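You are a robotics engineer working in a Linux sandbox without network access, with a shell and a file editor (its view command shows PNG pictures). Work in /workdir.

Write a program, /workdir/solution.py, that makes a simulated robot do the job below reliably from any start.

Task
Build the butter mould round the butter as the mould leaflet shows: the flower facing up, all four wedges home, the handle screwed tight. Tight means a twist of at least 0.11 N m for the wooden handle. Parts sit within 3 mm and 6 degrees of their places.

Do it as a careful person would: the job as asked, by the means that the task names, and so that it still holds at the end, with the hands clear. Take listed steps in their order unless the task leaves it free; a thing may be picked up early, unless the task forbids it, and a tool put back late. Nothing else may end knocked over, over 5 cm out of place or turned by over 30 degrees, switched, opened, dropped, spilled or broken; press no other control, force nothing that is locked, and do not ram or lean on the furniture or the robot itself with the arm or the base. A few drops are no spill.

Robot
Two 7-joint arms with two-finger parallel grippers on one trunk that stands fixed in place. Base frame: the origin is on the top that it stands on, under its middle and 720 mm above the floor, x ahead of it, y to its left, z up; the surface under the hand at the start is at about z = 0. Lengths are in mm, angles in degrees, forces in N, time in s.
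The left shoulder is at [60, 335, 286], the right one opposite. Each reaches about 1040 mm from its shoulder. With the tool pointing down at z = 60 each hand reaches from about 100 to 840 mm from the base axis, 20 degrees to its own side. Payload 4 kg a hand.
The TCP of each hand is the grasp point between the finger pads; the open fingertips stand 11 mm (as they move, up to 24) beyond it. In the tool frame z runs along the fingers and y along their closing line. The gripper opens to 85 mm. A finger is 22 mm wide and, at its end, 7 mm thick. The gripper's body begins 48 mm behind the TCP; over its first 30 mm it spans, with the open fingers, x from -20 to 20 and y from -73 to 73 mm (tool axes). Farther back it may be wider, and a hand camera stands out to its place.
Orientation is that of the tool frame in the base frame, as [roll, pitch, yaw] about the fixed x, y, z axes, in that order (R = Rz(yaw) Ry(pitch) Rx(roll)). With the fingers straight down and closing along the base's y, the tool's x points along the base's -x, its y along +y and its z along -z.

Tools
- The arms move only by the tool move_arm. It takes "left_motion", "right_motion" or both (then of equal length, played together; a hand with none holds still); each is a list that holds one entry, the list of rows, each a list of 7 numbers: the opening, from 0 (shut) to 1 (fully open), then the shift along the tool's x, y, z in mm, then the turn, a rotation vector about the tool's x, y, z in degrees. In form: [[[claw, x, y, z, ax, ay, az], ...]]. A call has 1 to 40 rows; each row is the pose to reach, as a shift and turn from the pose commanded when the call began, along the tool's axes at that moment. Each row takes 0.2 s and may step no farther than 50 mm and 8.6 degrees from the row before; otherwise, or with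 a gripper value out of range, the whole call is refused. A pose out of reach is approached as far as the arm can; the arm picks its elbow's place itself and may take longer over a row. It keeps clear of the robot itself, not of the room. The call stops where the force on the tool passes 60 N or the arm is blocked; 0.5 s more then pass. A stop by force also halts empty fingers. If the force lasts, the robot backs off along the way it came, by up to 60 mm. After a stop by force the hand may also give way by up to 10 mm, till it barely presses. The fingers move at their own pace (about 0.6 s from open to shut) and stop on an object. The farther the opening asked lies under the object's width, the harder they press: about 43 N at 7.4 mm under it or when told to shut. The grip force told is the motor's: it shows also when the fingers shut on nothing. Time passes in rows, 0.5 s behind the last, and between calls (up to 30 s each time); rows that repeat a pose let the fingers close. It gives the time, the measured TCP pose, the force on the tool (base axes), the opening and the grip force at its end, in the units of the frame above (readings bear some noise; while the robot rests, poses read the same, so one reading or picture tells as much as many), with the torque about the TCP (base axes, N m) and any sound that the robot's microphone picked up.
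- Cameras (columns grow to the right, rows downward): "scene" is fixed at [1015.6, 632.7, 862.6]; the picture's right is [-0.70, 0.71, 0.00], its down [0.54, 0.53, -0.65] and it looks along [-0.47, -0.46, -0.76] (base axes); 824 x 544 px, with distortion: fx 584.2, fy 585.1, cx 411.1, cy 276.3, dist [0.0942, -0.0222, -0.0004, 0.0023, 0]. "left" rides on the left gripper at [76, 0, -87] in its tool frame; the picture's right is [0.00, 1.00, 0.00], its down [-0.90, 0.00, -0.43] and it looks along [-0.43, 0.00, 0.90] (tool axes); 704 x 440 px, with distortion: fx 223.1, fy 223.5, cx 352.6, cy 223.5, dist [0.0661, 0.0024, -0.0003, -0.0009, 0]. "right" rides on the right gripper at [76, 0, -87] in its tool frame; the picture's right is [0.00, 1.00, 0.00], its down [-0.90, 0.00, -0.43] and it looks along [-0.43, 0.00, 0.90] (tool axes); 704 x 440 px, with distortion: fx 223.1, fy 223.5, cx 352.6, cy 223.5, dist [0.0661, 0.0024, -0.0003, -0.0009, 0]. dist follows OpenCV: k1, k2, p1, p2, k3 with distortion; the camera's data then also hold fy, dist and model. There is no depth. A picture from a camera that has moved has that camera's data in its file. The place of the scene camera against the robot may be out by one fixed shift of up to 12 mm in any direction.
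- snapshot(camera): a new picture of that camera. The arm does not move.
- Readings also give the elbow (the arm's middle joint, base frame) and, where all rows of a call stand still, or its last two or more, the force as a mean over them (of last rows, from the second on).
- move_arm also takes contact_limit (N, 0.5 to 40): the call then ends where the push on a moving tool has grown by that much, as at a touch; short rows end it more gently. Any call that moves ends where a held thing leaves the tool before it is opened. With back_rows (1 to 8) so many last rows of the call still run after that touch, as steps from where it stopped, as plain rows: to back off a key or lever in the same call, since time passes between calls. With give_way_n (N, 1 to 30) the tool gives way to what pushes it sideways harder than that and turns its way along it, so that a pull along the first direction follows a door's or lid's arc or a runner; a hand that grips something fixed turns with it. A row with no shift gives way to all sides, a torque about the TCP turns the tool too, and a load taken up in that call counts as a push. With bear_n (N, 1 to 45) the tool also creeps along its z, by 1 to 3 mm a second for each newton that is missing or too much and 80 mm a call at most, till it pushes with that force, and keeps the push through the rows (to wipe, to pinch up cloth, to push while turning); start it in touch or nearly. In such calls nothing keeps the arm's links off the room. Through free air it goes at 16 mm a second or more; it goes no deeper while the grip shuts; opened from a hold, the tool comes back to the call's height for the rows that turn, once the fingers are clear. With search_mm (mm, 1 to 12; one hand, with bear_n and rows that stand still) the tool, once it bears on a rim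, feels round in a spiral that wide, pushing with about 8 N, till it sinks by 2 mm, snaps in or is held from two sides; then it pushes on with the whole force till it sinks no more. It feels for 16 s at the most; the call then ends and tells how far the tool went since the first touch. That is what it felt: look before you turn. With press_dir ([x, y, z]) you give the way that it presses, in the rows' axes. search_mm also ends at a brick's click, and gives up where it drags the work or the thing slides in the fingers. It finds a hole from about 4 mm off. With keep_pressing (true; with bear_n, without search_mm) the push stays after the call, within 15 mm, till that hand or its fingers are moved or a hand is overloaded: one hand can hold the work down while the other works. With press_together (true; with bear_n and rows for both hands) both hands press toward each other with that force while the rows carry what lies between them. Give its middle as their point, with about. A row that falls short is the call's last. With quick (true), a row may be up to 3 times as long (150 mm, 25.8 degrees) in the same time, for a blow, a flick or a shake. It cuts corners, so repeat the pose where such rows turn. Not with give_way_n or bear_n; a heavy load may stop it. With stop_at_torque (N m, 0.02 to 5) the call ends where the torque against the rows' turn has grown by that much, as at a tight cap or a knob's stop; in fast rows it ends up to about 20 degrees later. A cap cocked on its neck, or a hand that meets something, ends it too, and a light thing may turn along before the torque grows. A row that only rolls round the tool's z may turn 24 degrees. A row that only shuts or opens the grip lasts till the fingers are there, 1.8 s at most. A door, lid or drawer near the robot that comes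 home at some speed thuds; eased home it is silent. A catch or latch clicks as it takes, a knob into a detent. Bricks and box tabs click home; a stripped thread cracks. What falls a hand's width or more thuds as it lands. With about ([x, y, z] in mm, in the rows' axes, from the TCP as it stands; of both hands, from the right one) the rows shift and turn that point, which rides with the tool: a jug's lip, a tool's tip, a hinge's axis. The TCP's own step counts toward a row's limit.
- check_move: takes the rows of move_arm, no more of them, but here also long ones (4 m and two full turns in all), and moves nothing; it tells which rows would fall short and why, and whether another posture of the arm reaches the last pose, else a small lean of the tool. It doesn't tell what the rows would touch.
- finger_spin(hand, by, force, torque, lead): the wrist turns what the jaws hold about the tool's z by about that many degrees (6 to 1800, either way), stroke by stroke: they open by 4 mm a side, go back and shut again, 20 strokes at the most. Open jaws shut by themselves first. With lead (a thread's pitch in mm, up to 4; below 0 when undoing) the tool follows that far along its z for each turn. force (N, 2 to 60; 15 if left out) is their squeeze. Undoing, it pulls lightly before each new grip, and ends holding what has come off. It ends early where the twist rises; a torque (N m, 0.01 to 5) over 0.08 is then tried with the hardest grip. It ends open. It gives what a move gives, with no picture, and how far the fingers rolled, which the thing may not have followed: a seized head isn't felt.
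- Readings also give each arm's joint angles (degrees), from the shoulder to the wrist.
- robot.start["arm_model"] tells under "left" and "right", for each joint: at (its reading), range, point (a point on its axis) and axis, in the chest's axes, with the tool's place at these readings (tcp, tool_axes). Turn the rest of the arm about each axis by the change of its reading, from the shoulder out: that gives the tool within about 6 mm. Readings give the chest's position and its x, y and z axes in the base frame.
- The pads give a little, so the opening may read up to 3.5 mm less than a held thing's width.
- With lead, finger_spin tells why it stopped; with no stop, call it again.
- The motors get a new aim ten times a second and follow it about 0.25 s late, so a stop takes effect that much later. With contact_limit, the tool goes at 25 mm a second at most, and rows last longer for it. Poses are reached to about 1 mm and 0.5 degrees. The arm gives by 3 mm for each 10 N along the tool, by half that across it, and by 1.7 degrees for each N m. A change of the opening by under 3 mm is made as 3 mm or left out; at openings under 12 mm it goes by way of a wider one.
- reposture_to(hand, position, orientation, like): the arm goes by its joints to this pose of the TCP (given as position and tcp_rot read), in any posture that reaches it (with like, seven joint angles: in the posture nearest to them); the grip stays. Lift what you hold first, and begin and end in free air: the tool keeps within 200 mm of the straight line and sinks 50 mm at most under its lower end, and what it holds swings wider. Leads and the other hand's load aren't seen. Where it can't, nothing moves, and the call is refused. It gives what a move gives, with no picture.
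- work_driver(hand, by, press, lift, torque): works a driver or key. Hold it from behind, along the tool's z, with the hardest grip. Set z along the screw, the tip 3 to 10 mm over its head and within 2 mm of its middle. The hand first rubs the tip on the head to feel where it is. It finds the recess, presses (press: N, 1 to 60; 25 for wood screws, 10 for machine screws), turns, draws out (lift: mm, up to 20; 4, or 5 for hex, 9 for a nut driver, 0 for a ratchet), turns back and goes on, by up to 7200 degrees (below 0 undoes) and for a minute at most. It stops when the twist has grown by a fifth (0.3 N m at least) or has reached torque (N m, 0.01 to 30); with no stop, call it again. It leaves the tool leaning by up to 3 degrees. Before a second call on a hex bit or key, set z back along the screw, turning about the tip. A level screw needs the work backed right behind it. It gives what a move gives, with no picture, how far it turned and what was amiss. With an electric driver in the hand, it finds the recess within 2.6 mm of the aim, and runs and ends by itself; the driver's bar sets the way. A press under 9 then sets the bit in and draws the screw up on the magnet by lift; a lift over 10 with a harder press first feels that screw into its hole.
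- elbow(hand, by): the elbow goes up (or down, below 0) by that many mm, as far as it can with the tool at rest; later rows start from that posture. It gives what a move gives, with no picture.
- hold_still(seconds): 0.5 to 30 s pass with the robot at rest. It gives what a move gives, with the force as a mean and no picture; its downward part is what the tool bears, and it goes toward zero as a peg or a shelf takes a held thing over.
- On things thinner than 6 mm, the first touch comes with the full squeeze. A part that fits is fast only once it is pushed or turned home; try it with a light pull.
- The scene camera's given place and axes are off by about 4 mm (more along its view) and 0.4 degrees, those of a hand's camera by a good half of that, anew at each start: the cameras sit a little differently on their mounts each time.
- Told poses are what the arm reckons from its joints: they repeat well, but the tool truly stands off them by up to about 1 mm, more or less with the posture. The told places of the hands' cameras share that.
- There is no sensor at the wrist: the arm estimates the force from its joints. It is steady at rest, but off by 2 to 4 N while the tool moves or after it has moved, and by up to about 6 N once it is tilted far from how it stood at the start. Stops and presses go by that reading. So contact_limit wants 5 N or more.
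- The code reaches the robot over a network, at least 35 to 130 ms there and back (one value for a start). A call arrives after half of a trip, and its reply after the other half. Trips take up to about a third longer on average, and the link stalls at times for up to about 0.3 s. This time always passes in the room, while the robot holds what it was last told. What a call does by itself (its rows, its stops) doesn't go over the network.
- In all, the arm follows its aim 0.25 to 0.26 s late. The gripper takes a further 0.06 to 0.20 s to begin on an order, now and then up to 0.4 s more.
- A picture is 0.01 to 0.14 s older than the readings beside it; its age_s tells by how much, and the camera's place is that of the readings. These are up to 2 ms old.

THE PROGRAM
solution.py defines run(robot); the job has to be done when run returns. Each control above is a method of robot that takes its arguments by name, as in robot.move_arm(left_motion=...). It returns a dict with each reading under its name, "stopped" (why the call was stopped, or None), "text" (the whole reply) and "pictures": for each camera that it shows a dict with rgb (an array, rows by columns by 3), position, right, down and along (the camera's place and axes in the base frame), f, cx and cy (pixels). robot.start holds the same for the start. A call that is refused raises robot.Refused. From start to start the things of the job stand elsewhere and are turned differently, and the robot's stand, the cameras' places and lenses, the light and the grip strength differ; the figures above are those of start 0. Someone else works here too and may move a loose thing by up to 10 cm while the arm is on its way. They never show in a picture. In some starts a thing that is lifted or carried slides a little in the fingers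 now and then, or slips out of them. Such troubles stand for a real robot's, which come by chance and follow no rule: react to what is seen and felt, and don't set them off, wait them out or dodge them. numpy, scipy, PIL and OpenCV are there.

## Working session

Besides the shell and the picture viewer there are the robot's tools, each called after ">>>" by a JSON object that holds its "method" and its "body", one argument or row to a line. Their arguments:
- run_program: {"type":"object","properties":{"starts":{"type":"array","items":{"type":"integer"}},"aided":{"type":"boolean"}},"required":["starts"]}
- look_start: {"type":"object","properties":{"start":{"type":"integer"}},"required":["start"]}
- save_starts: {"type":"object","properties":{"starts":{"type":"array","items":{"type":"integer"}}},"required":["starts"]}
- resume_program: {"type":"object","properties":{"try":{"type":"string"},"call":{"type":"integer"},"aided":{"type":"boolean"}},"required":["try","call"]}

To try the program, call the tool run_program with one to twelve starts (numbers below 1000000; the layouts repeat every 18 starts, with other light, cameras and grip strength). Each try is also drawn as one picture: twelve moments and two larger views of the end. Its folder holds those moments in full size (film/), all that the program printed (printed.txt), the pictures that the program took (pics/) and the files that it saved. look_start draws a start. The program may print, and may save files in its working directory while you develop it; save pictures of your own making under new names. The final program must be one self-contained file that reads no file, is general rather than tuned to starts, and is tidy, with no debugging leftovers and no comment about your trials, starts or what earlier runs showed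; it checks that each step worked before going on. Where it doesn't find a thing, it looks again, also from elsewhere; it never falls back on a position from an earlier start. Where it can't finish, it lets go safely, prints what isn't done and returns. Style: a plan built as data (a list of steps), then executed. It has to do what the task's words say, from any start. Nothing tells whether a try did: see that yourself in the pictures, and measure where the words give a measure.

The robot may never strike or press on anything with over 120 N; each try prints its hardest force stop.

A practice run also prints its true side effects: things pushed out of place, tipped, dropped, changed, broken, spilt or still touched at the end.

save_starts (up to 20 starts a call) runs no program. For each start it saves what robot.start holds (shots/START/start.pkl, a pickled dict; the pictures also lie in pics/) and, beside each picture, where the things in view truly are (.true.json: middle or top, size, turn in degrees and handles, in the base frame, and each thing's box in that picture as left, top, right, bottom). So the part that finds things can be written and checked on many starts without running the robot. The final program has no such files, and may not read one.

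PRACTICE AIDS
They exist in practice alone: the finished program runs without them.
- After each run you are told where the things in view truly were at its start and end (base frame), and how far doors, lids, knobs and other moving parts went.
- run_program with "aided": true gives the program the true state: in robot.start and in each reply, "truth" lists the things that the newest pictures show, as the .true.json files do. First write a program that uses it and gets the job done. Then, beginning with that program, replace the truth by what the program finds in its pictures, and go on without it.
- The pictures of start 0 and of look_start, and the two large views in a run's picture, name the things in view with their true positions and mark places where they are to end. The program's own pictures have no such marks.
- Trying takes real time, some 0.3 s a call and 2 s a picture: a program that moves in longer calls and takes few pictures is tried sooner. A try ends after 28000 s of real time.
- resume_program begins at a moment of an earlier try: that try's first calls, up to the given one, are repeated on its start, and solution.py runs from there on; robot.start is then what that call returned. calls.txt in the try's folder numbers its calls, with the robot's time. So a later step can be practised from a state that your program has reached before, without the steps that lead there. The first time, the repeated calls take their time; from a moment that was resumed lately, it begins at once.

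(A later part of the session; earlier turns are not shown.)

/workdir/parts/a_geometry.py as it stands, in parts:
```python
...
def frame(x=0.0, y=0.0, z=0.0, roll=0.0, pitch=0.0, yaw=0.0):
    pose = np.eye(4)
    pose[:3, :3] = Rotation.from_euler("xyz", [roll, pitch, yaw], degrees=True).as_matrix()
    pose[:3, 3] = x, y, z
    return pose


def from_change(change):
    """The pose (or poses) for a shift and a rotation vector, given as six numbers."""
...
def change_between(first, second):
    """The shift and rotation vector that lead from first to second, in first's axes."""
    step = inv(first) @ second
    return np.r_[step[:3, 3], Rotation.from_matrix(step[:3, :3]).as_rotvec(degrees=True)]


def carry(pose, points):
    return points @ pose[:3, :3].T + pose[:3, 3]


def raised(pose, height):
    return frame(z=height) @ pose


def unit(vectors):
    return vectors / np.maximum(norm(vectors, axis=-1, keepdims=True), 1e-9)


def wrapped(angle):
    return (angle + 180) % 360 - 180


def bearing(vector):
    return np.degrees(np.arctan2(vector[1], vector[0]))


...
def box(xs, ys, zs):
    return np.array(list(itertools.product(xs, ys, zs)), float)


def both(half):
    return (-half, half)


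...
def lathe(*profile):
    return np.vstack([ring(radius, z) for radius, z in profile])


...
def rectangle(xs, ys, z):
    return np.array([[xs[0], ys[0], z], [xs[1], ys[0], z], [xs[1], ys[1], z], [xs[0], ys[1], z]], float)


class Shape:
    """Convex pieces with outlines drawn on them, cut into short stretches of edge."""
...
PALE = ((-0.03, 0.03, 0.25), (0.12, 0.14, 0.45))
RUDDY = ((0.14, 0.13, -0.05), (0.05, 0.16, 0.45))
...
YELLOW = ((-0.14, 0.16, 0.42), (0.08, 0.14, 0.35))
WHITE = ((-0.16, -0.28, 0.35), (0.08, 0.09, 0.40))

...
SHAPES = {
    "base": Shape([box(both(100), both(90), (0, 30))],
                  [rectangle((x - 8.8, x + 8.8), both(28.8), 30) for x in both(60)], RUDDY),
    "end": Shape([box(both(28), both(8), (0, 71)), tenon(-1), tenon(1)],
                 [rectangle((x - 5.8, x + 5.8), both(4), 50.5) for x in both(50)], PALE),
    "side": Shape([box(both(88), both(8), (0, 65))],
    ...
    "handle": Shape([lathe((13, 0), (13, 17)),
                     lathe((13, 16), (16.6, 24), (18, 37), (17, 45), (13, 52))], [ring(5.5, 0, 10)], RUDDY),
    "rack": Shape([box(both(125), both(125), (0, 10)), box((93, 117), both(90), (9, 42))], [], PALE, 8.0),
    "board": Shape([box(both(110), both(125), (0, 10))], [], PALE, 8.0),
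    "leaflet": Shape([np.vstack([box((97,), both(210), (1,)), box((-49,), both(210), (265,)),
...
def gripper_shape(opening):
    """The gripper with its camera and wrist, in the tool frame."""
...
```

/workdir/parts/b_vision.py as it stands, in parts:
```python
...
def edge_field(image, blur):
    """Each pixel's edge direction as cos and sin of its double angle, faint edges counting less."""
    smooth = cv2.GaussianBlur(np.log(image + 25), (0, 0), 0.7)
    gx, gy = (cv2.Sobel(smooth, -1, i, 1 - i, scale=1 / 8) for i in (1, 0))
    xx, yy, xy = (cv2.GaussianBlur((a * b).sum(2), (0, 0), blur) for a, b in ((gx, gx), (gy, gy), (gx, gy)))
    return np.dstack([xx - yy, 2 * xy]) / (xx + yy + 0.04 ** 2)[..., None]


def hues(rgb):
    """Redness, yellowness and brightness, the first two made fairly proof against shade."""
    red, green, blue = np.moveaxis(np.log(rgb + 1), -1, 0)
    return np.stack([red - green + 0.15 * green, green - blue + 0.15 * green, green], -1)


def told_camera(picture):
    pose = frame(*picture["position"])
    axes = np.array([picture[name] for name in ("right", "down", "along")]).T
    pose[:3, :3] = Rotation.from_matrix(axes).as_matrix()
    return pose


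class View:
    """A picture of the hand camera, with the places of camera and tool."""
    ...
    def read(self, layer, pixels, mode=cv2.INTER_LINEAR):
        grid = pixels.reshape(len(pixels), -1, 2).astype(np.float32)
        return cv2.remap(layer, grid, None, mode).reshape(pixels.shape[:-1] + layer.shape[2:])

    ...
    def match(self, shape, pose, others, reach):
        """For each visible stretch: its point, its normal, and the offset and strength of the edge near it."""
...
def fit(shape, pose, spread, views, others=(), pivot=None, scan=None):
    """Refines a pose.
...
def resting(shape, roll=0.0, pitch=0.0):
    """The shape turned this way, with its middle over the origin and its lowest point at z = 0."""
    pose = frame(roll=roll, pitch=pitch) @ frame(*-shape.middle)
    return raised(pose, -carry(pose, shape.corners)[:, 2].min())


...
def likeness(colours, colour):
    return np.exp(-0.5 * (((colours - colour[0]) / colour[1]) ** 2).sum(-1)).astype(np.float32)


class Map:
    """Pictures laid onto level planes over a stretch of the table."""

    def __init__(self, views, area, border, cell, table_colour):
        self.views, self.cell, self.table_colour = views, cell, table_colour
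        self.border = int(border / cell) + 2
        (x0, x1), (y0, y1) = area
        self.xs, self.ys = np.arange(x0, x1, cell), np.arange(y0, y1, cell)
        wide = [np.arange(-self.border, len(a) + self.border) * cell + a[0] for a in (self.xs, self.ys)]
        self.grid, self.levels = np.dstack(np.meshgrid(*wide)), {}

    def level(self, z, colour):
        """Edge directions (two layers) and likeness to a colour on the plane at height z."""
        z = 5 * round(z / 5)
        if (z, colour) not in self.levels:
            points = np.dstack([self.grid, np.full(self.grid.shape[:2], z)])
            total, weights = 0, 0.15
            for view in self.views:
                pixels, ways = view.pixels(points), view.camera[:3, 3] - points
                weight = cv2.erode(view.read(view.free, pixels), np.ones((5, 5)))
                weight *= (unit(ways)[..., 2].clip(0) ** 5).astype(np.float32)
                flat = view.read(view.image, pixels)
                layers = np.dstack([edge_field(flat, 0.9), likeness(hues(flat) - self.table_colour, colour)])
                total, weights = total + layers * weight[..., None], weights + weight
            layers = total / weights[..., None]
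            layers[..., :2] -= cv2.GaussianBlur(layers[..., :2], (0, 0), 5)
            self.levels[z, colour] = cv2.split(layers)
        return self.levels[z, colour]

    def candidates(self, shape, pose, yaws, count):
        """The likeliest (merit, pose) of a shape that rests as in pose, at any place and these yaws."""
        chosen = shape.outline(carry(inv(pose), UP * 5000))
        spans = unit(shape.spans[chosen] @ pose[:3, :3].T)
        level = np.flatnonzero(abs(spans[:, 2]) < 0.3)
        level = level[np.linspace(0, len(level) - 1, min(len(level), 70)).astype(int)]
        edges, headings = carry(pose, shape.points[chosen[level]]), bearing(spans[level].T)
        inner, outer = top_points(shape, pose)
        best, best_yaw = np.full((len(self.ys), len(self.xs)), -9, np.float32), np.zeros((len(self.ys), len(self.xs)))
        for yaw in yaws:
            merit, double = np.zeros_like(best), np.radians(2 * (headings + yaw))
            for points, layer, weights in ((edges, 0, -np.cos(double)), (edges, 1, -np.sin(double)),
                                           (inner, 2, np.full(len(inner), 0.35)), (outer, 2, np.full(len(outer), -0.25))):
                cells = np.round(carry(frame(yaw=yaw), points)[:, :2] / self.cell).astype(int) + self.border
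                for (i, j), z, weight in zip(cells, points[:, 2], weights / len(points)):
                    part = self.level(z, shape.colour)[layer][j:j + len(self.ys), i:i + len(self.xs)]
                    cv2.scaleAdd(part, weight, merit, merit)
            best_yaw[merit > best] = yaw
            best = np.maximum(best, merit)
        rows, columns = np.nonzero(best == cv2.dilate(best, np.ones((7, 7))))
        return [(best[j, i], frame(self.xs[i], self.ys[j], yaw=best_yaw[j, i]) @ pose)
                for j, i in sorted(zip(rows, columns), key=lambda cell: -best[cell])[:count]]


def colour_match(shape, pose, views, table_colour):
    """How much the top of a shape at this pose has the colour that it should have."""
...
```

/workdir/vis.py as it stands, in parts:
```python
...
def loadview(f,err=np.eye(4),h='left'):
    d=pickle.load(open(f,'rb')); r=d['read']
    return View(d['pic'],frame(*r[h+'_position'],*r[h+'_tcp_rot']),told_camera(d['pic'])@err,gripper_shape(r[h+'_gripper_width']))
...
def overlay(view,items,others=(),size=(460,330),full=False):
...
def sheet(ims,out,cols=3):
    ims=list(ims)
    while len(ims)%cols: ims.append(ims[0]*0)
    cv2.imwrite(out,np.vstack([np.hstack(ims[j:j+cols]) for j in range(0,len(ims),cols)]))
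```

```bash
cd /workdir; cat > t3.py <<'E'
from vis import *
HE=pickle.load(open('he.pkl','rb'))
def table_colour(views):
    return np.median(np.vstack([hues(v.image[::8,::8])[v.free[::8,::8]>.9] for v in views]),0)
NAME={'end':'mould end','side':'mould side','wedge':'locking wedge','plate':'flower plate','butter':'cold butter block','lid':'mould lid','handle':'wooden handle','rack':'butter board','board':'mould wall board','base':'mould base','leaflet':'mould leaflet'}
def load(s,ids=range(8)):
    err=from_change([HE[s][f'he{i}'] for i in range(6)])
    V=[loadview(f'runs/005_start{s}/s{i}.pkl',err) for i in ids]
    return V,table_colour(V),pickle.load(open(f'runs/005_start{s}/truth.pkl','rb'))
def terr(kind,pose,truth):
    c=carry(pose,SHAPES[kind].middle)
    return min(norm(c-np.array(t['centre'])) for t in truth if t['name']==NAME[kind])
if __name__=='__main__':
  for s in map(int,sys.argv[2:]):
    V,tc,truth=load(s)
    m=Map(V,((260,740),(-230,740)),200,2.0,tc)
    for kind in sys.argv[1].split(','):
        t0=time.process_time()
        sh=SHAPES[kind]
        rest={'handle':[raised(resting(sh,pitch=86),z) for z in (0,10)],'wedge':[raised(resting(sh),12)],'plate':[raised(resting(sh),z) for z in (0,10)],'rack':[resting(sh)],'board':[resting(sh)]}.get(kind,[raised(resting(sh),10)])
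        full=360 if kind in('handle','rack') else 180
        step=min(10,np.degrees(3/sh.radius)) if kind!='wedge' else 15
        C=sorted([c for r in rest for c in m.candidates(sh,r,np.arange(0,full,step),6)],key=lambda c:-c[0])[:6]
        t1=time.process_time()
        out=[]
        for merit,pose in C:
            near=sorted(V,key=lambda v:norm(v.camera[:2,3]-pose[:2,3]))[:3]
            loose=kind in('plate','handle')
            f=fit(sh,pose,(4,4,4,8,8,8) if loose else (4,4,1,.3,.3,4),near)
            out.append(f'{merit:.2f}/{f.quality:.2f}/{colour_match(sh,f.pose,near,tc):.2f}/{terr(kind,f.pose,truth):.0f}')
        print(s,kind.ljust(6),' '.join(o.ljust(19) for o in out),np.round([t1-t0,time.process_time()-t1],1))
E
python3 t3.py end,side,wedge,butter,lid,plate,handle,rack,board 0 1 3
```

```text
0 end    0.27/0.84/0.62/1    0.26/0.87/0.64/1    0.24/0.15/0.79/563  0.23/0.20/0.85/555  0.23/0.20/0.75/348  0.23/0.19/0.86/544  [3.3 0.4]
0 side   0.27/0.83/0.48/1    0.24/0.59/0.50/15   0.23/0.56/0.52/25   0.21/0.82/0.28/1    0.20/0.21/0.05/622  0.19/0.57/0.31/27   [2.9 0.4]
0 wedge  0.40/0.46/0.51/5    0.38/0.43/0.82/1    0.33/0.44/0.43/3    0.31/0.52/0.35/3    0.30/0.29/0.41/307  0.26/0.25/0.42/298  [1.7 0.2]
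0 butter 0.56/0.77/0.67/1    0.34/0.66/0.10/88   0.32/0.49/0.46/35   0.30/0.54/0.51/25   0.29/0.04/0.06/625  0.29/0.02/0.06/598  [2.  0.2]
0 lid    0.45/0.78/0.80/1    0.33/0.20/0.87/77   0.30/0.50/0.61/144  0.29/0.30/0.83/290  0.29/0.42/0.82/345  0.29/0.36/0.86/318  [2.7 0.3]
0 plate  0.33/0.41/0.77/146  0.29/0.88/0.66/1    0.28/0.88/0.66/1    0.27/0.46/0.69/5    0.26/0.48/0.76/146  0.26/0.17/0.81/70   [1.9 0.5]
0 handle 0.45/0.46/0.53/257  0.43/0.62/0.59/1    0.40/0.45/0.62/134  0.35/0.44/0.58/120  0.34/0.38/0.52/262  0.33/0.26/0.18/301  [4.3 0.2]Traceback (most recent call last):
  File "/workdir/t3.py", line 23, in <module>
    C=sorted([c for r in rest for c in m.candidates(sh,r,np.arange(0,full,step),6)],key=lambda c:-c[0])[:6]
                                       ~~~~~~~~~~~~^^^^^^^^^^^^^^^^^^^^^^^^^^^^^^^
  File "<string>", line 481, in candidates
cv2.error: OpenCV(4.12.0) /io/opencv/modules/core/src/matmul.dispatch.cpp:657: error: (-215:Assertion failed) src1.size == src2.size in function 'scaleAdd'
```

```bash
cd /workdir; cat > t4.py <<'E'
from t3 import *
ims=[]
for s in (0,1,2,3):
    V,tc,truth=load(s)
    t=[t for t in truth if t['name']=='wooden handle'][0]; c=np.array(t['centre'])
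    sh=SHAPES['handle']
    m=Map(V,((c[0]-10,c[0]+10),(c[1]-10,c[1]+10)),60,2.0,tc)
    C=sorted([c for z in (0,10) for c in m.candidates(sh,raised(resting(sh,pitch=86),z),np.arange(0,360,10),1)],key=lambda c:-c[0])
    near=sorted(V,key=lambda v:norm(v.camera[:2,3]-c[:2]))[:3]
    f=max((fit(sh,p,(4,4,4,8,8,8),near) for _,p in C),key=lambda f:f.quality)
    print(s,c,t['tilt'],carry(f.pose,sh.middle),f.pose[:3,2],f.quality)
    ims+=[overlay(v,[(sh,f.pose)],size=(330,260)) for v in near]
sheet(ims,'v/h.png',4)
E
python3 t4.py
```

```text
0 [619. 345.  27.] 86 [617.84 345.75  26.02] [ 0.98 -0.19  0.09] 0.5972281290856305
1 [473. 610.  17.] 86 [471.78 605.57  23.91] [ 1.   -0.01 -0.03] 0.5390386592245738
2 [702. 346.  17.] 86 [702.76 346.61  15.32] [-0.32 -0.95  0.04] 0.39377966039101814
3 [647. 256.  17.] 86 [646.88 254.37  17.88] [ 0.41 -0.91  0.06] 0.6489698980659198
```

View /workdir/v/h.png

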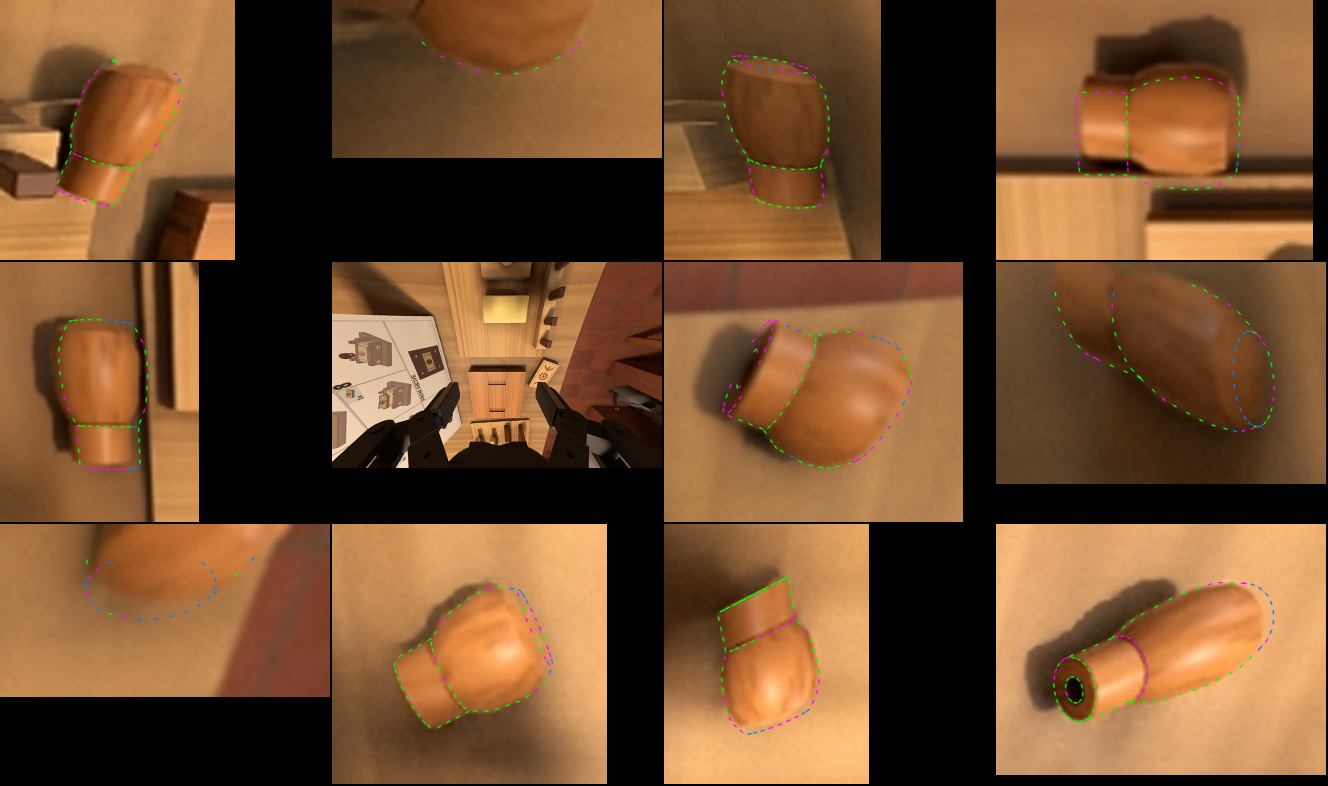

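```bash
cd /workdir; df -h . | tail -1; du -sh runs/005_start0 runs/005_start0/pics; ls runs/005_start0/pics | head -8; head -8 runs/005_start0/calls.txt | cut -c1-200; python3 - <<'E'
import pickle,numpy as np
d=pickle.load(open('runs/005_start0/s8.pkl','rb'))
print({k:v for k,v in d['pic'].items() if k!='rgb'}); print(d['read']['text'][:1500])
for s in range(18):
    r=pickle.load(open(f'shots/{s}/start.pkl','rb')); print(s,r['left_position'],r['left_joint angles'][6],r['right_position'],r['right_joint angles'][6])
E
```

```text
/dev/vda        252G  1.8G   80G   3% /
26M	runs/005_start0
000_left.json
000_left.png
000_right.json
000_right.png
000_scene.json
000_scene.png
006_left.json
006_left.png
1 1.2 s move_arm
2 4.2 s move_arm
3 5.5 s move_arm
4 6.6 s hold_still
5 6.8 s snapshot
6 8.6 s move_arm
7 9.8 s hold_still
8 9.9 s snapshot
{'position': array([576.8, 199.9, 216. ]), 'right': array([ 3.1e-03, -1.0e+00, -8.0e-04]), 'down': array([-0.9001, -0.0032,  0.4357]), 'along': array([-4.357e-01, -6.000e-04, -9.002e-01]), 'f': 223.1, 'cx': 352.6, 'cy': 223.5, 'fy': 223.5, 'dist': array([ 0.0661,  0.0024, -0.0003, -0.0009,  0.    ]), 'model': 'radial', 'age_s': 0.1}
t: 37.6
left_position: [500.7, 199.2, 129.7]
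left_tcp_rot: [-179.9, 0.3, 0.3]
left_ft_force: [0.2, 0.0, -0.2]
left_mean force: [0.13, -0.04, -0.03]
left_wrist_torque: [0.06, 0.0, -0.01]
left_gripper_width: 85.2
left_grasp_force: 0.2
left_joint angles: [4.0, 33.5, -18.5, 98.1, 13.0, 50.9, -28.3]
left_elbow: [290.0, 318.9, 638.0]
right_position: [450.2, -400.0, 299.4]
right_tcp_rot: [179.9, 0.0, 180.0]
right_ft_force: [1.2, 0.7, -0.9]
right_mean force: [1.29, 0.7, -0.82]
right_wrist_torque: [-0.15, 0.24, -0.17]
right_gripper_width: 85.2
right_grasp_force: 0.1
right_joint angles: [25.7, 15.5, 47.1, 94.2, -11.7, 75.4, -156.6]
right_elbow: [168.9, -286.0, 690.2]
chest position: [0.0, -0.2, 285.8]
chest axes: [[1.0, 0.0, 0.0], [0.0, 1.0, 0.0], [0.0, 0.0, 1.0]]
0 [464.9, 478.3, 275.2] -150.0 [498.5, -334.8, 275.0] -163.1
1 [408.4, 415.8, 343.7] -154.9 [498.5, -334.9, 244.5] 151.6
2 [414.5, 469.6, 310.4] -143.0 [374.1, -33.2, 301.0] 135.2
3 [442.5, 455.5, 327.6] -153.2 [376.2, 4.2, 269.8] 133.5
4 [453.4, 433.5, 278.6] -147.4 [499.0, -335.7, 244.4] -160.6
5 [517.7, 542.2, 247.7] -136.4 [376.0, 1.0, 291.4] 132.6
6 [430.2, 456.3, 308.6] -152.2 [499.0, -335.5, 244.1] 141.7
7 [493.1, 511.6, 252.6] -141.4 [498.0, -335.4, 252.7] 145.1
8 [416.7, 348.8, 349.5] -161.2 [499.1, -334.5, 244.1] -159.0
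9 [423.5, 462.5, 331.5] -155.1 [376.1, -2.1, 274.6] 134.0
10 [481.1, 556.7, 262.7] -138.4 [498.9, -335.6, 244.2] 155.7
11 [477.7, 405.6, 271.7] -147.6 [498.9, -335.5, 244.1] 156.4
12 [410.2, 474.4, 271.7] -150.2 [499.3, -335.6, 244.7] -150.3
13 [529.3, 445.7, 274.4] -142.8 [375.9, 19.8, 287.9] 131.9
14 [529.7, 502.5, 264.0] -142.5 [375.7, -9.1, 289.9] 133.7
15 [499.9, 454.2, 265.6] -150.8 [498.8, -335.1, 244.2] 160.3
16 [412.2, 409.9, 350.6] -164.2 [376.2, -6.0, 306.2] 133.9
17 [532.3, 437.7, 289.4] -146.8 [499.5, -336.1, 244.3] 141.7
```

```bash
cd /workdir; python3 - <<'E'
import re
p='parts/a_geometry.py'; s=open(p).read()
s=s.replace('''    "base": Shape([box(both(100), both(90), (0, 30))],
                  [rectangle((x - 8.8, x + 8.8), both(28.8), 30) for x in both(60)], RUDDY),''','''    "base": Shape([box(both(90), both(100), (0, 30))],
                  [rectangle(both(28.8), (y - 8.8, y + 8.8), 30) for y in both(60)], RUDDY),''')
s=s.replace('''lathe((13, 16), (16.6, 24), (18, 37), (17, 45), (13, 52))]''','''lathe((13, 16), (16.6, 24), (18, 34), (17.3, 42), (15, 49), (9, 52))]''')
open(p,'w').write(s)
p='parts/b_vision.py'; s=open(p).read()
a=s.index('class Map:'); b=s.index('    def candidates(')
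s=s[:a]+'''class Map:
    """Pictures laid onto level planes over a stretch of the table, to search them for one shape."""

    def __init__(self, shape, views, area, table_colour):
        self.shape, self.views, self.table_colour = shape, views, table_colour
        self.cell = float(np.clip(shape.radius / 25, 1.5, 3))
        self.border = int((1.4 * shape.radius + 12) / self.cell)
        self.xs, self.ys = (np.arange(low, high, self.cell) for low, high in area)
        wide = [np.arange(-self.border, len(a) + self.border) * self.cell + a[0] for a in (self.xs, self.ys)]
        self.grid, self.levels = np.dstack(np.meshgrid(*wide)), {}

    def level(self, z):
        """Edge directions (two layers) and likeness to the shape's colour on the plane at height z."""
        z = 5 * round(z / 5)
        if z not in self.levels:
            points = np.dstack([self.grid, np.full(self.grid.shape[:2], z)])
            total, weights = 0, 0.15
            for view in self.views:
                pixels, ways = view.pixels(points), view.camera[:3, 3] - points
                weight = cv2.erode(view.read(view.free, pixels), np.ones((5, 5)))
                weight *= (unit(ways)[..., 2].clip(0) ** 5).astype(np.float32)
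                flat = view.read(view.image, pixels)
                colour = likeness(hues(flat) - self.table_colour, self.shape.colour)
                total = total + np.dstack([edge_field(flat, 0.9), colour]) * weight[..., None]
                weights = weights + weight
            layers = total / weights[..., None]
            layers[..., :2] -= cv2.GaussianBlur(layers[..., :2], (0, 0), 5)
            self.levels[z] = cv2.split(layers)
        return self.levels[z]

'''+s[b:]
s=s.replace('''    def candidates(self, shape, pose, yaws, count):
        """The likeliest (merit, pose) of a shape that rests as in pose, at any place and these yaws."""
''','''    def candidates(self, pose, yaws, count):
        """The likeliest (merit, pose) of the shape resting as in pose, at any place and these yaws."""
        shape = self.shape
''').replace("self.level(z, shape.colour)[layer]","self.level(z)[layer]")
open(p,'w').write(s)
E
cat > parts/c_arm.py <<'E'


# ---------------------------------------------------------------- the arm

SHOULDER = np.array([60.0, 335.0, 286.0])
FULL_OPENING = 85.0


class Setback(Exception):
    """Something did not go as planned; the step may be tried anew."""


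def downward(x, y, z, heading=0.0, lean=0.0):
    """The tool with its fingers down and its camera toward heading; lean tips the fingers that way."""
    return frame(x, y, z, roll=180, pitch=-lean, yaw=heading)


def wrist_angle(tool):
    """About where the last joint stands at this pose of the tool."""
    return wrapped(bearing(tool[:3, 3] - SHOULDER) - bearing(tool[:3, 1]) - 90)


def between(start, end, stride):
    """Poses from start to end, eased at both ends; the wrist turns the way that stays within its range."""
    first, last = (bearing(pose[:3, 3] - SHOULDER) - wrist_angle(pose) for pose in (start, end))
    leaning = frame(yaw=-first) @ start
    turn = np.r_[0, 0, 0, change_between(leaning, frame(yaw=-last) @ end)[3:]]
    shift = end[:3, 3] - start[:3, 3]
    count = int(max(norm(shift) / stride, (abs(last - first) + norm(turn)) / 7.5)) + 1
    paces = np.r_[0.5, np.ones(count - 1), 0.5] if count > 1 else np.ones(1)
    poses = []
    for share in np.cumsum(paces) / paces.sum():
        poses.append(frame(yaw=first + share * (last - first)) @ leaning @ from_change(share * turn))
        poses[-1][:3, 3] = start[:3, 3] + share * shift
    return poses


class Hand:
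    """The left arm with its gripper and camera."""

    def __init__(self, robot):
        self.robot, self.opening, self.camera_error = robot, FULL_OPENING, np.eye(4)
        self.note(robot.start)

    def note(self, reply):
        self.pose = frame(*reply["left_position"], *reply["left_tcp_rot"])
        self.width, self.squeeze = reply["left_gripper_width"], reply["left_grasp_force"]
        self.force, self.stopped = np.array(reply["left_ft_force"]), reply.get("stopped")

    def send(self, changes, **options):
        rows = [[self.opening / FULL_OPENING, *map(float, change)] for change in changes]
        self.note(self.robot.move_arm(left_motion=[rows], **options))

    def make_ready(self):
        """Parks the right hand beside the work and brings the left wrist toward the middle of its range."""
        start = self.robot.start
        right = frame(*start["right_position"], *start["right_tcp_rot"])
        parking = np.r_[carry(inv(right), np.array([450.0, -420.0, 300.0])), 0, 0, 0]
        unwinding = np.r_[0, 0, 0, 0, 0, -0.4 * start["left_joint angles"][6]]
        shares = np.linspace(0, 1, 14)[1:]
        self.send(np.outer(shares, unwinding), right_motion=[[[1.0, *map(float, s * parking)] for s in shares]])

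    def move(self, *goals, stride=35.0, **options):
        """Goes through these poses in turn and comes to rest; returns whether nothing stopped it."""
        poses = [pose for leg in zip((self.pose, *goals), goals) for pose in between(*leg, stride)]
        while poses:
            changes = []
            while poses and len(changes) < 39 and (not changes or norm(changes[-1][3:]) < 160):
                changes.append(change_between(self.pose, poses.pop(0)))
            self.send(changes + changes[-1:], **options)
            if self.stopped:
                return False
        return True

    def set_opening(self, opening):
        self.opening = float(np.clip(opening, 0, FULL_OPENING))
        self.send(np.zeros((1, 6)))

    def look(self):
        picture = self.robot.snapshot(camera="left")["pictures"]["left"]
        return View(picture, self.pose, told_camera(picture) @ self.camera_error, gripper_shape(self.width))
E
cat > vis.py <<'E'
import pickle,time,sys
exec(open('/workdir/parts/a_geometry.py').read()+open('/workdir/parts/b_vision.py').read())
exec(open('/workdir/vistools.py').read())
E
cat > vistools.py <<'E'
import pickle,time,sys
np.set_printoptions(precision=2,suppress=True,linewidth=200)
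NAME={'end':'mould end','side':'mould side','wedge':'locking wedge','plate':'flower plate','butter':'cold butter block','lid':'mould lid','handle':'wooden handle','rack':'butter board','board':'mould wall board','base':'mould base','leaflet':'mould leaflet'}
def loadview(f,err=np.eye(4),h='left'):
    d=pickle.load(open(f,'rb')); r=d['read']
    return View(d['pic'],frame(*r[h+'_position'],*r[h+'_tcp_rot']),told_camera(d['pic'])@err,gripper_shape(r[h+'_gripper_width']))
def desc(T): return np.r_[T[:3,3],Rotation.from_matrix(T[:3,:3]).as_euler('xyz',degrees=True)]
def terr(kind,pose,truth):
    c=carry(pose,SHAPES[kind].middle)
    return min([norm(c-np.array(t['centre'])) for t in truth if t['name']==NAME[kind]]+[999])
def overlay(view,items,others=(),size=(460,330),full=False):
    L=[]
    for shape,pose in items:
        pts,n,off,st=view.match(shape,pose,[o for o in others if o[1] is not pose],2)
        L+=list(zip(view.pixels(carry(pose,pts)),n,off,st))
    u=np.array([l[0] for l in L]) if L and not full else np.array([[0,0],[703,439]])
    lo=np.maximum(u.min(0)-20,0).astype(int); hi=(u.max(0)+20).astype(int)
    c=view.picture['rgb'][lo[1]:hi[1],lo[0]:hi[0],::-1]; sc=min(size[0]/c.shape[1],size[1]/c.shape[0],5)
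    c=cv2.resize(c,None,fx=sc,fy=sc,interpolation=cv2.INTER_CUBIC)
    for a,n,off,st in L:
        A=(a-lo+.5)*sc-.5; t=np.array([n[1],-n[0]])*2
        cv2.line(c,tuple(((A-t)*16).astype(int)),tuple(((A+t)*16).astype(int)),(255,128,0) if st<.3 else (0,255,0) if abs(off)<.7 else (255,0,255),1,cv2.LINE_AA,4)
    return cv2.copyMakeBorder(c,0,max(0,size[1]+2-c.shape[0]),0,max(0,size[0]+2-c.shape[1]),0)[:size[1]+2,:size[0]+2]
def sheet(ims,out,cols=3):
    ims=list(ims)
    while len(ims)%cols: ims.append(ims[0]*0)
    cv2.imwrite(out,np.vstack([np.hstack(ims[j:j+cols]) for j in range(0,len(ims),cols)]))
E
cat > t3.py <<'E'
from vis import *
HE=pickle.load(open('he.pkl','rb'))
def table_colour(views):
    return np.median(np.vstack([hues(v.image[::8,::8])[v.free[::8,::8]>.9] for v in views]),0)
def load(s,ids=range(8)):
    err=from_change([HE[s][f'he{i}'] for i in range(6)])
    V=[loadview(f'runs/005_start{s}/s{i}.pkl',err) for i in ids]
    return V,table_colour(V),pickle.load(open(f'runs/005_start{s}/truth.pkl','rb'))
if __name__=='__main__':
  ims=[]
  for s in map(int,sys.argv[2:]):
    V,tc,truth=load(s)
    for kind in sys.argv[1].split(','):
        t0=time.process_time()
        sh=SHAPES[kind]
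        m=Map(sh,V,((260,740),(-230,740)),tc)
        rest={'handle':[raised(resting(sh,pitch=86),z) for z in (0,10)],'wedge':[raised(resting(sh),12)],'plate':[raised(resting(sh),z) for z in (0,10)],'rack':[resting(sh)],'board':[resting(sh)]}.get(kind,[raised(resting(sh),10)])
        full=360 if kind in('handle','rack') else 180
        step=min(10,np.degrees(4/sh.radius)) if kind!='wedge' else 15
        C=sorted([c for r in rest for c in m.candidates(r,np.arange(0,full,step),6)],key=lambda c:-c[0])[:4]
        t1=time.process_time()
        out=[]
        for merit,pose in C:
            near=sorted(V,key=lambda v:norm(v.camera[:2,3]-pose[:2,3]))[:3]
            loose=kind in('plate','handle')
            f=fit(sh,pose,(4,4,4,8,8,8) if loose else (4,4,1,.3,.3,4),near)
            out.append(f'{merit:.2f}/{f.quality:.2f}/{colour_match(sh,f.pose,near,tc):.2f}/{terr(kind,f.pose,truth):.0f}')
        print(s,kind.ljust(6),' '.join(o.ljust(19) for o in out),np.round([t1-t0,time.process_time()-t1],1))
E
python3 t3.py rack,board,handle 0 1 2 3 4 5 6 7 8
```

```text
0 rack   0.38/0.52/0.66/37   0.31/0.73/0.61/2    0.31/0.29/0.67/41   0.30/0.25/0.63/295  [1.9 0.2]
0 board  0.38/0.56/0.67/533  0.33/0.25/0.63/538  0.33/0.38/0.59/279  0.32/0.30/0.59/299  [0.7 0.2]
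0 handle 0.45/0.72/0.59/1    0.40/0.47/0.53/257  0.39/0.49/0.60/134  0.34/0.36/0.67/154  [5.  0.1]
1 rack   0.36/0.81/0.65/2    0.35/0.35/0.60/84   0.34/0.45/0.69/38   0.31/0.38/0.73/57   [2.  0.2]
1 board  0.37/0.40/0.66/529  0.35/0.70/0.64/523  0.34/0.20/0.63/688  0.34/0.43/0.67/524  [0.7 0.2]
1 handle 0.46/0.52/0.59/7    0.41/0.41/0.39/14   0.41/0.53/0.56/8    0.39/0.43/0.35/19   [5.  0.1]
2 rack   0.33/0.63/0.59/2    0.32/0.16/0.60/299  0.30/0.13/0.53/263  0.29/0.09/0.82/696  [1.9 0.2]
2 board  0.33/0.25/0.62/232  0.32/0.24/0.66/477  0.32/0.13/0.57/263  0.31/0.30/0.62/249  [0.7 0.2]
2 handle 0.36/0.37/0.53/308  0.35/0.34/0.60/212  0.34/0.56/0.36/1    0.33/0.29/0.55/315  [5.  0.1]
3 rack   0.34/0.72/0.60/2    0.31/0.42/0.64/38   0.30/0.26/0.65/315  0.30/0.12/0.72/357  [2.  0.2]
3 board  0.39/0.31/0.62/543  0.34/0.27/0.58/302  0.33/0.40/0.69/231  0.33/0.70/0.61/533  [0.7 0.2]
3 handle 0.53/0.67/0.68/1    0.46/0.34/0.59/8    0.36/0.36/0.32/203  0.34/0.32/0.46/12   [5.  0.1]
4 rack   0.36/0.34/0.59/85   0.35/0.69/0.61/1    0.34/0.30/0.63/290  0.33/0.39/0.65/38   [1.9 0.2]
4 board  0.36/0.33/0.66/522  0.35/0.37/0.66/506  0.34/0.27/0.68/686  0.34/0.71/0.62/514  [0.7 0.2]
4 handle 0.41/0.69/0.60/1    0.39/0.41/0.57/490  0.38/0.47/0.33/19   0.37/0.45/0.36/15   [5.  0.1]
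5 rack   0.35/0.44/0.57/79   0.34/0.73/0.62/2    0.33/0.11/0.77/672  0.33/0.27/0.60/265  [2.1 0.2]
5 board  0.33/0.25/0.57/309  0.32/0.23/0.69/698  0.32/0.77/0.63/542  0.32/0.19/0.66/714  [0.8 0.2]
5 handle 0.46/0.65/0.63/1    0.40/0.42/0.55/360  0.38/0.66/0.63/1    0.37/0.40/0.65/226  [5.1 0.2]
6 rack   0.33/0.24/0.64/299  0.31/0.17/0.67/166  0.31/0.14/0.82/693  0.30/0.12/0.77/667  [2.  0.3]
6 board  0.31/0.15/0.81/149  0.31/0.39/0.67/243  0.31/0.31/0.65/772  0.31/0.27/0.66/264  [0.8 0.2]
6 handle 0.39/0.67/0.63/2    0.38/0.44/0.49/248  0.37/0.48/0.63/99   0.37/0.66/0.63/1    [5.1 0.1]
7 rack   0.33/0.09/0.76/664  0.32/0.09/0.68/197  0.32/0.73/0.58/3    0.32/0.31/0.55/286  [2.  0.3]
7 board  0.35/0.37/0.68/525  0.33/0.44/0.66/515  0.33/0.74/0.59/513  0.32/0.28/0.57/221  [0.7 0.2]
7 handle 0.52/0.71/0.61/4    0.52/0.71/0.61/5    0.40/0.42/0.42/14   0.40/0.26/0.36/21   [5.  0.1]
8 rack   0.35/0.81/0.58/2    0.32/0.07/0.78/677  0.32/0.05/0.78/659  0.30/0.47/0.61/32   [2.  0.3]
8 board  0.37/0.76/0.59/513  0.34/0.44/0.64/514  0.34/0.40/0.68/521  0.32/0.57/0.57/497  [0.7 0.2]
8 handle 0.43/0.50/0.58/1    0.37/0.34/0.41/11   0.37/0.51/0.50/9    0.34/0.36/0.45/12   [5.  0.1]
```

```bash
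cd /workdir; python3 - <<'E'
p='parts/a_geometry.py'; s=open(p).read()
s=s.replace('''(9, 42))], [], PALE, 8.0)''','''(9, 42))], [], ANY, 8.0)''').replace('''(0, 10))], [], PALE, 8.0)''','''(0, 10))], [], ANY, 8.0)''')
s=s.replace('''WHITE = (''','''ANY = ((0.0, 0.0, 0.0), (9.0, 9.0, 9.0))
WHITE = (''')
open(p,'w').write(s)
s=open('t3.py').read()
s=s.replace("'board':[resting(sh)]}","'board':[resting(sh)],'leaflet':[resting(sh)]}").replace("kind in('handle','rack')","kind in('handle','rack','leaflet')").replace("((260,740),(-230,740))","((200,740),(-230,740))")
open('t3.py','w').write(s)
E
python3 t3.py rack,board,leaflet 0 1 2 3 4 5 6 7 8
```

```text
0 rack   0.34/0.40/1.00/247  0.34/0.52/1.00/37   0.32/0.09/1.00/661  0.31/0.73/1.00/2    [2.2 0.2]
0 board  0.38/0.71/1.00/3    0.37/0.56/1.00/533  0.36/0.61/1.00/273  0.35/0.25/1.00/538  [0.8 0.2]
0 leaflet 0.38/0.47/0.74/164  0.37/0.43/0.75/165  0.36/0.38/0.75/162  0.35/0.60/0.66/171  [2.8 0.1]
1 rack   0.35/0.24/1.00/262  0.35/0.49/1.00/3    0.34/0.44/1.00/253  0.34/0.35/1.00/88   [2.1 0.2]
1 board  0.39/0.40/1.00/529  0.36/0.32/1.00/296  0.35/0.70/1.00/523  0.35/0.47/1.00/259  [0.8 0.2]
1 leaflet 0.42/0.57/0.82/164  0.42/0.54/0.68/167  0.39/0.33/0.67/173  0.35/0.34/0.55/186  [2.7 0.1]
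2 rack   0.32/0.63/1.00/2    0.32/0.15/1.00/262  0.32/0.16/1.00/298  0.31/0.06/1.00/634  [2.2 0.2]
2 board  0.35/0.57/1.00/3    0.35/0.19/1.00/549  0.34/0.13/1.00/263  0.34/0.24/1.00/477  [0.8 0.2]
2 leaflet 0.39/0.34/0.83/163  0.38/0.24/0.68/162  0.38/0.23/0.66/163  0.36/0.25/0.61/165  [2.8 0.1]
3 rack   0.35/0.44/1.00/4    0.32/0.24/1.00/263  0.31/0.15/1.00/621  0.31/0.17/1.00/296  [2.1 0.2]
3 board  0.40/0.33/1.00/543  0.36/0.27/1.00/302  0.35/0.69/1.00/533  0.35/0.46/1.00/21   [0.8 0.2]
3 leaflet 0.42/0.56/0.30/165  0.42/0.33/0.69/161  0.39/0.39/0.76/173  0.38/0.51/0.77/163  [2.7 0.1]
4 rack   0.36/0.34/1.00/85   0.36/0.66/1.00/3    0.32/0.33/1.00/290  0.31/0.25/1.00/265  [2.1 0.2]
4 board  0.37/0.37/1.00/506  0.37/0.67/1.00/2    0.37/0.33/1.00/522  0.35/0.71/1.00/514  [0.8 0.2]
4 leaflet 0.43/0.35/0.49/163  0.42/0.60/0.32/168  0.39/0.54/0.34/171  0.37/0.51/0.35/178  [2.7 0.1]
5 rack   0.37/0.42/1.00/79   0.35/0.73/1.00/2    0.34/0.14/1.00/667  0.33/0.27/1.00/265  [2.2 0.2]
5 board  0.36/0.53/1.00/294  0.36/0.38/1.00/549  0.35/0.77/1.00/542  0.35/0.37/1.00/532  [0.8 0.2]
5 leaflet 0.42/0.59/0.73/162  0.41/0.60/0.72/163  0.39/0.56/0.71/163  0.39/0.44/0.75/164  [2.8 0.1]
6 rack   0.32/0.24/1.00/299  0.32/0.12/1.00/667  0.31/0.17/1.00/627  0.31/0.30/1.00/549  [2.2 0.3]
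6 board  0.36/0.35/1.00/553  0.35/0.41/1.00/241  0.35/0.66/1.00/4    0.34/0.46/1.00/22   [0.8 0.2]
6 leaflet 0.44/0.57/0.29/165  0.43/0.54/0.33/167  0.39/0.56/0.27/168  0.39/0.53/0.41/175  [2.7 0.1]
7 rack   0.35/0.31/1.00/244  0.33/0.10/1.00/660  0.32/0.34/1.00/287  0.32/0.73/1.00/3    [2.1 0.2]
7 board  0.36/0.30/1.00/525  0.35/0.53/1.00/252  0.34/0.74/1.00/513  0.34/0.64/1.00/3    [0.8 0.2]
7 leaflet 0.40/0.60/0.77/999  0.40/0.69/0.78/999  0.39/0.60/0.77/999  0.39/0.57/0.78/999  [2.8 0.1]
8 rack   0.36/0.46/1.00/3    0.32/0.08/1.00/650  0.32/0.41/1.00/250  0.31/0.07/1.00/677  [2.2 0.3]
8 board  0.37/0.76/1.00/513  0.37/0.61/1.00/3    0.35/0.53/1.00/263  0.35/0.43/1.00/279  [0.8 0.2]
8 leaflet 0.38/0.59/0.71/165  0.38/0.64/0.68/166  0.38/0.56/0.73/164  0.38/0.56/0.71/164  [2.7 0.1]
```

```bash
cd /workdir; cat > t5.py <<'E'
from t3 import *
ims=[]
for s in (0,3):
    V,tc,truth=load(s)
    sh=SHAPES['leaflet']
    m=Map(sh,V,((100,740),(-230,740)),tc)
    C=m.candidates(resting(sh),np.arange(0,360,1.),6)
    t=[t for t in truth if t['name']=='mould leaflet'][0]
    print(t,[ (round(float(a),2),desc(p)[[0,1,2,5]]) for a,p in C[:3]])
    p=frame(*t['centre'][:2],0,yaw=t['yaw']-90)
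    ims+=[overlay(V[i],[(sh,p)],size=(460,290),full=True) for i in (1,2,5)]
sheet(ims,'v/h.png',3)
E
python3 t5.py
```

```text
{'name': 'mould leaflet', 'centre': [246.0, 214.0, 133.0], 'size': [420.0, 193.0, 265.0], 'yaw': 90.0, 'tilt': 0, 'foot_top_z': [0.0, 265.0]} [(0.39, array([ 433.  ,  223.42,   -1.  , -179.  ])), (0.39, array([ 433.  ,  235.42,   -1.  , -179.  ])), (0.39, array([ 433.  ,  247.42,   -1.  , -179.  ]))]
{'name': 'mould leaflet', 'centre': [255.0, 209.0, 133.0], 'size': [420.0, 193.0, 265.0], 'yaw': 92.0, 'tilt': 0, 'foot_top_z': [0.0, 265.0]} [(0.42, array([ 438.97,  233.26,   -1.  , -177.  ])), (0.42, array([ 438.99,  247.84,   -1.  , -178.  ])), (0.4, array([ 438.97,  260.26,   -1.  , -177.  ]))]
```

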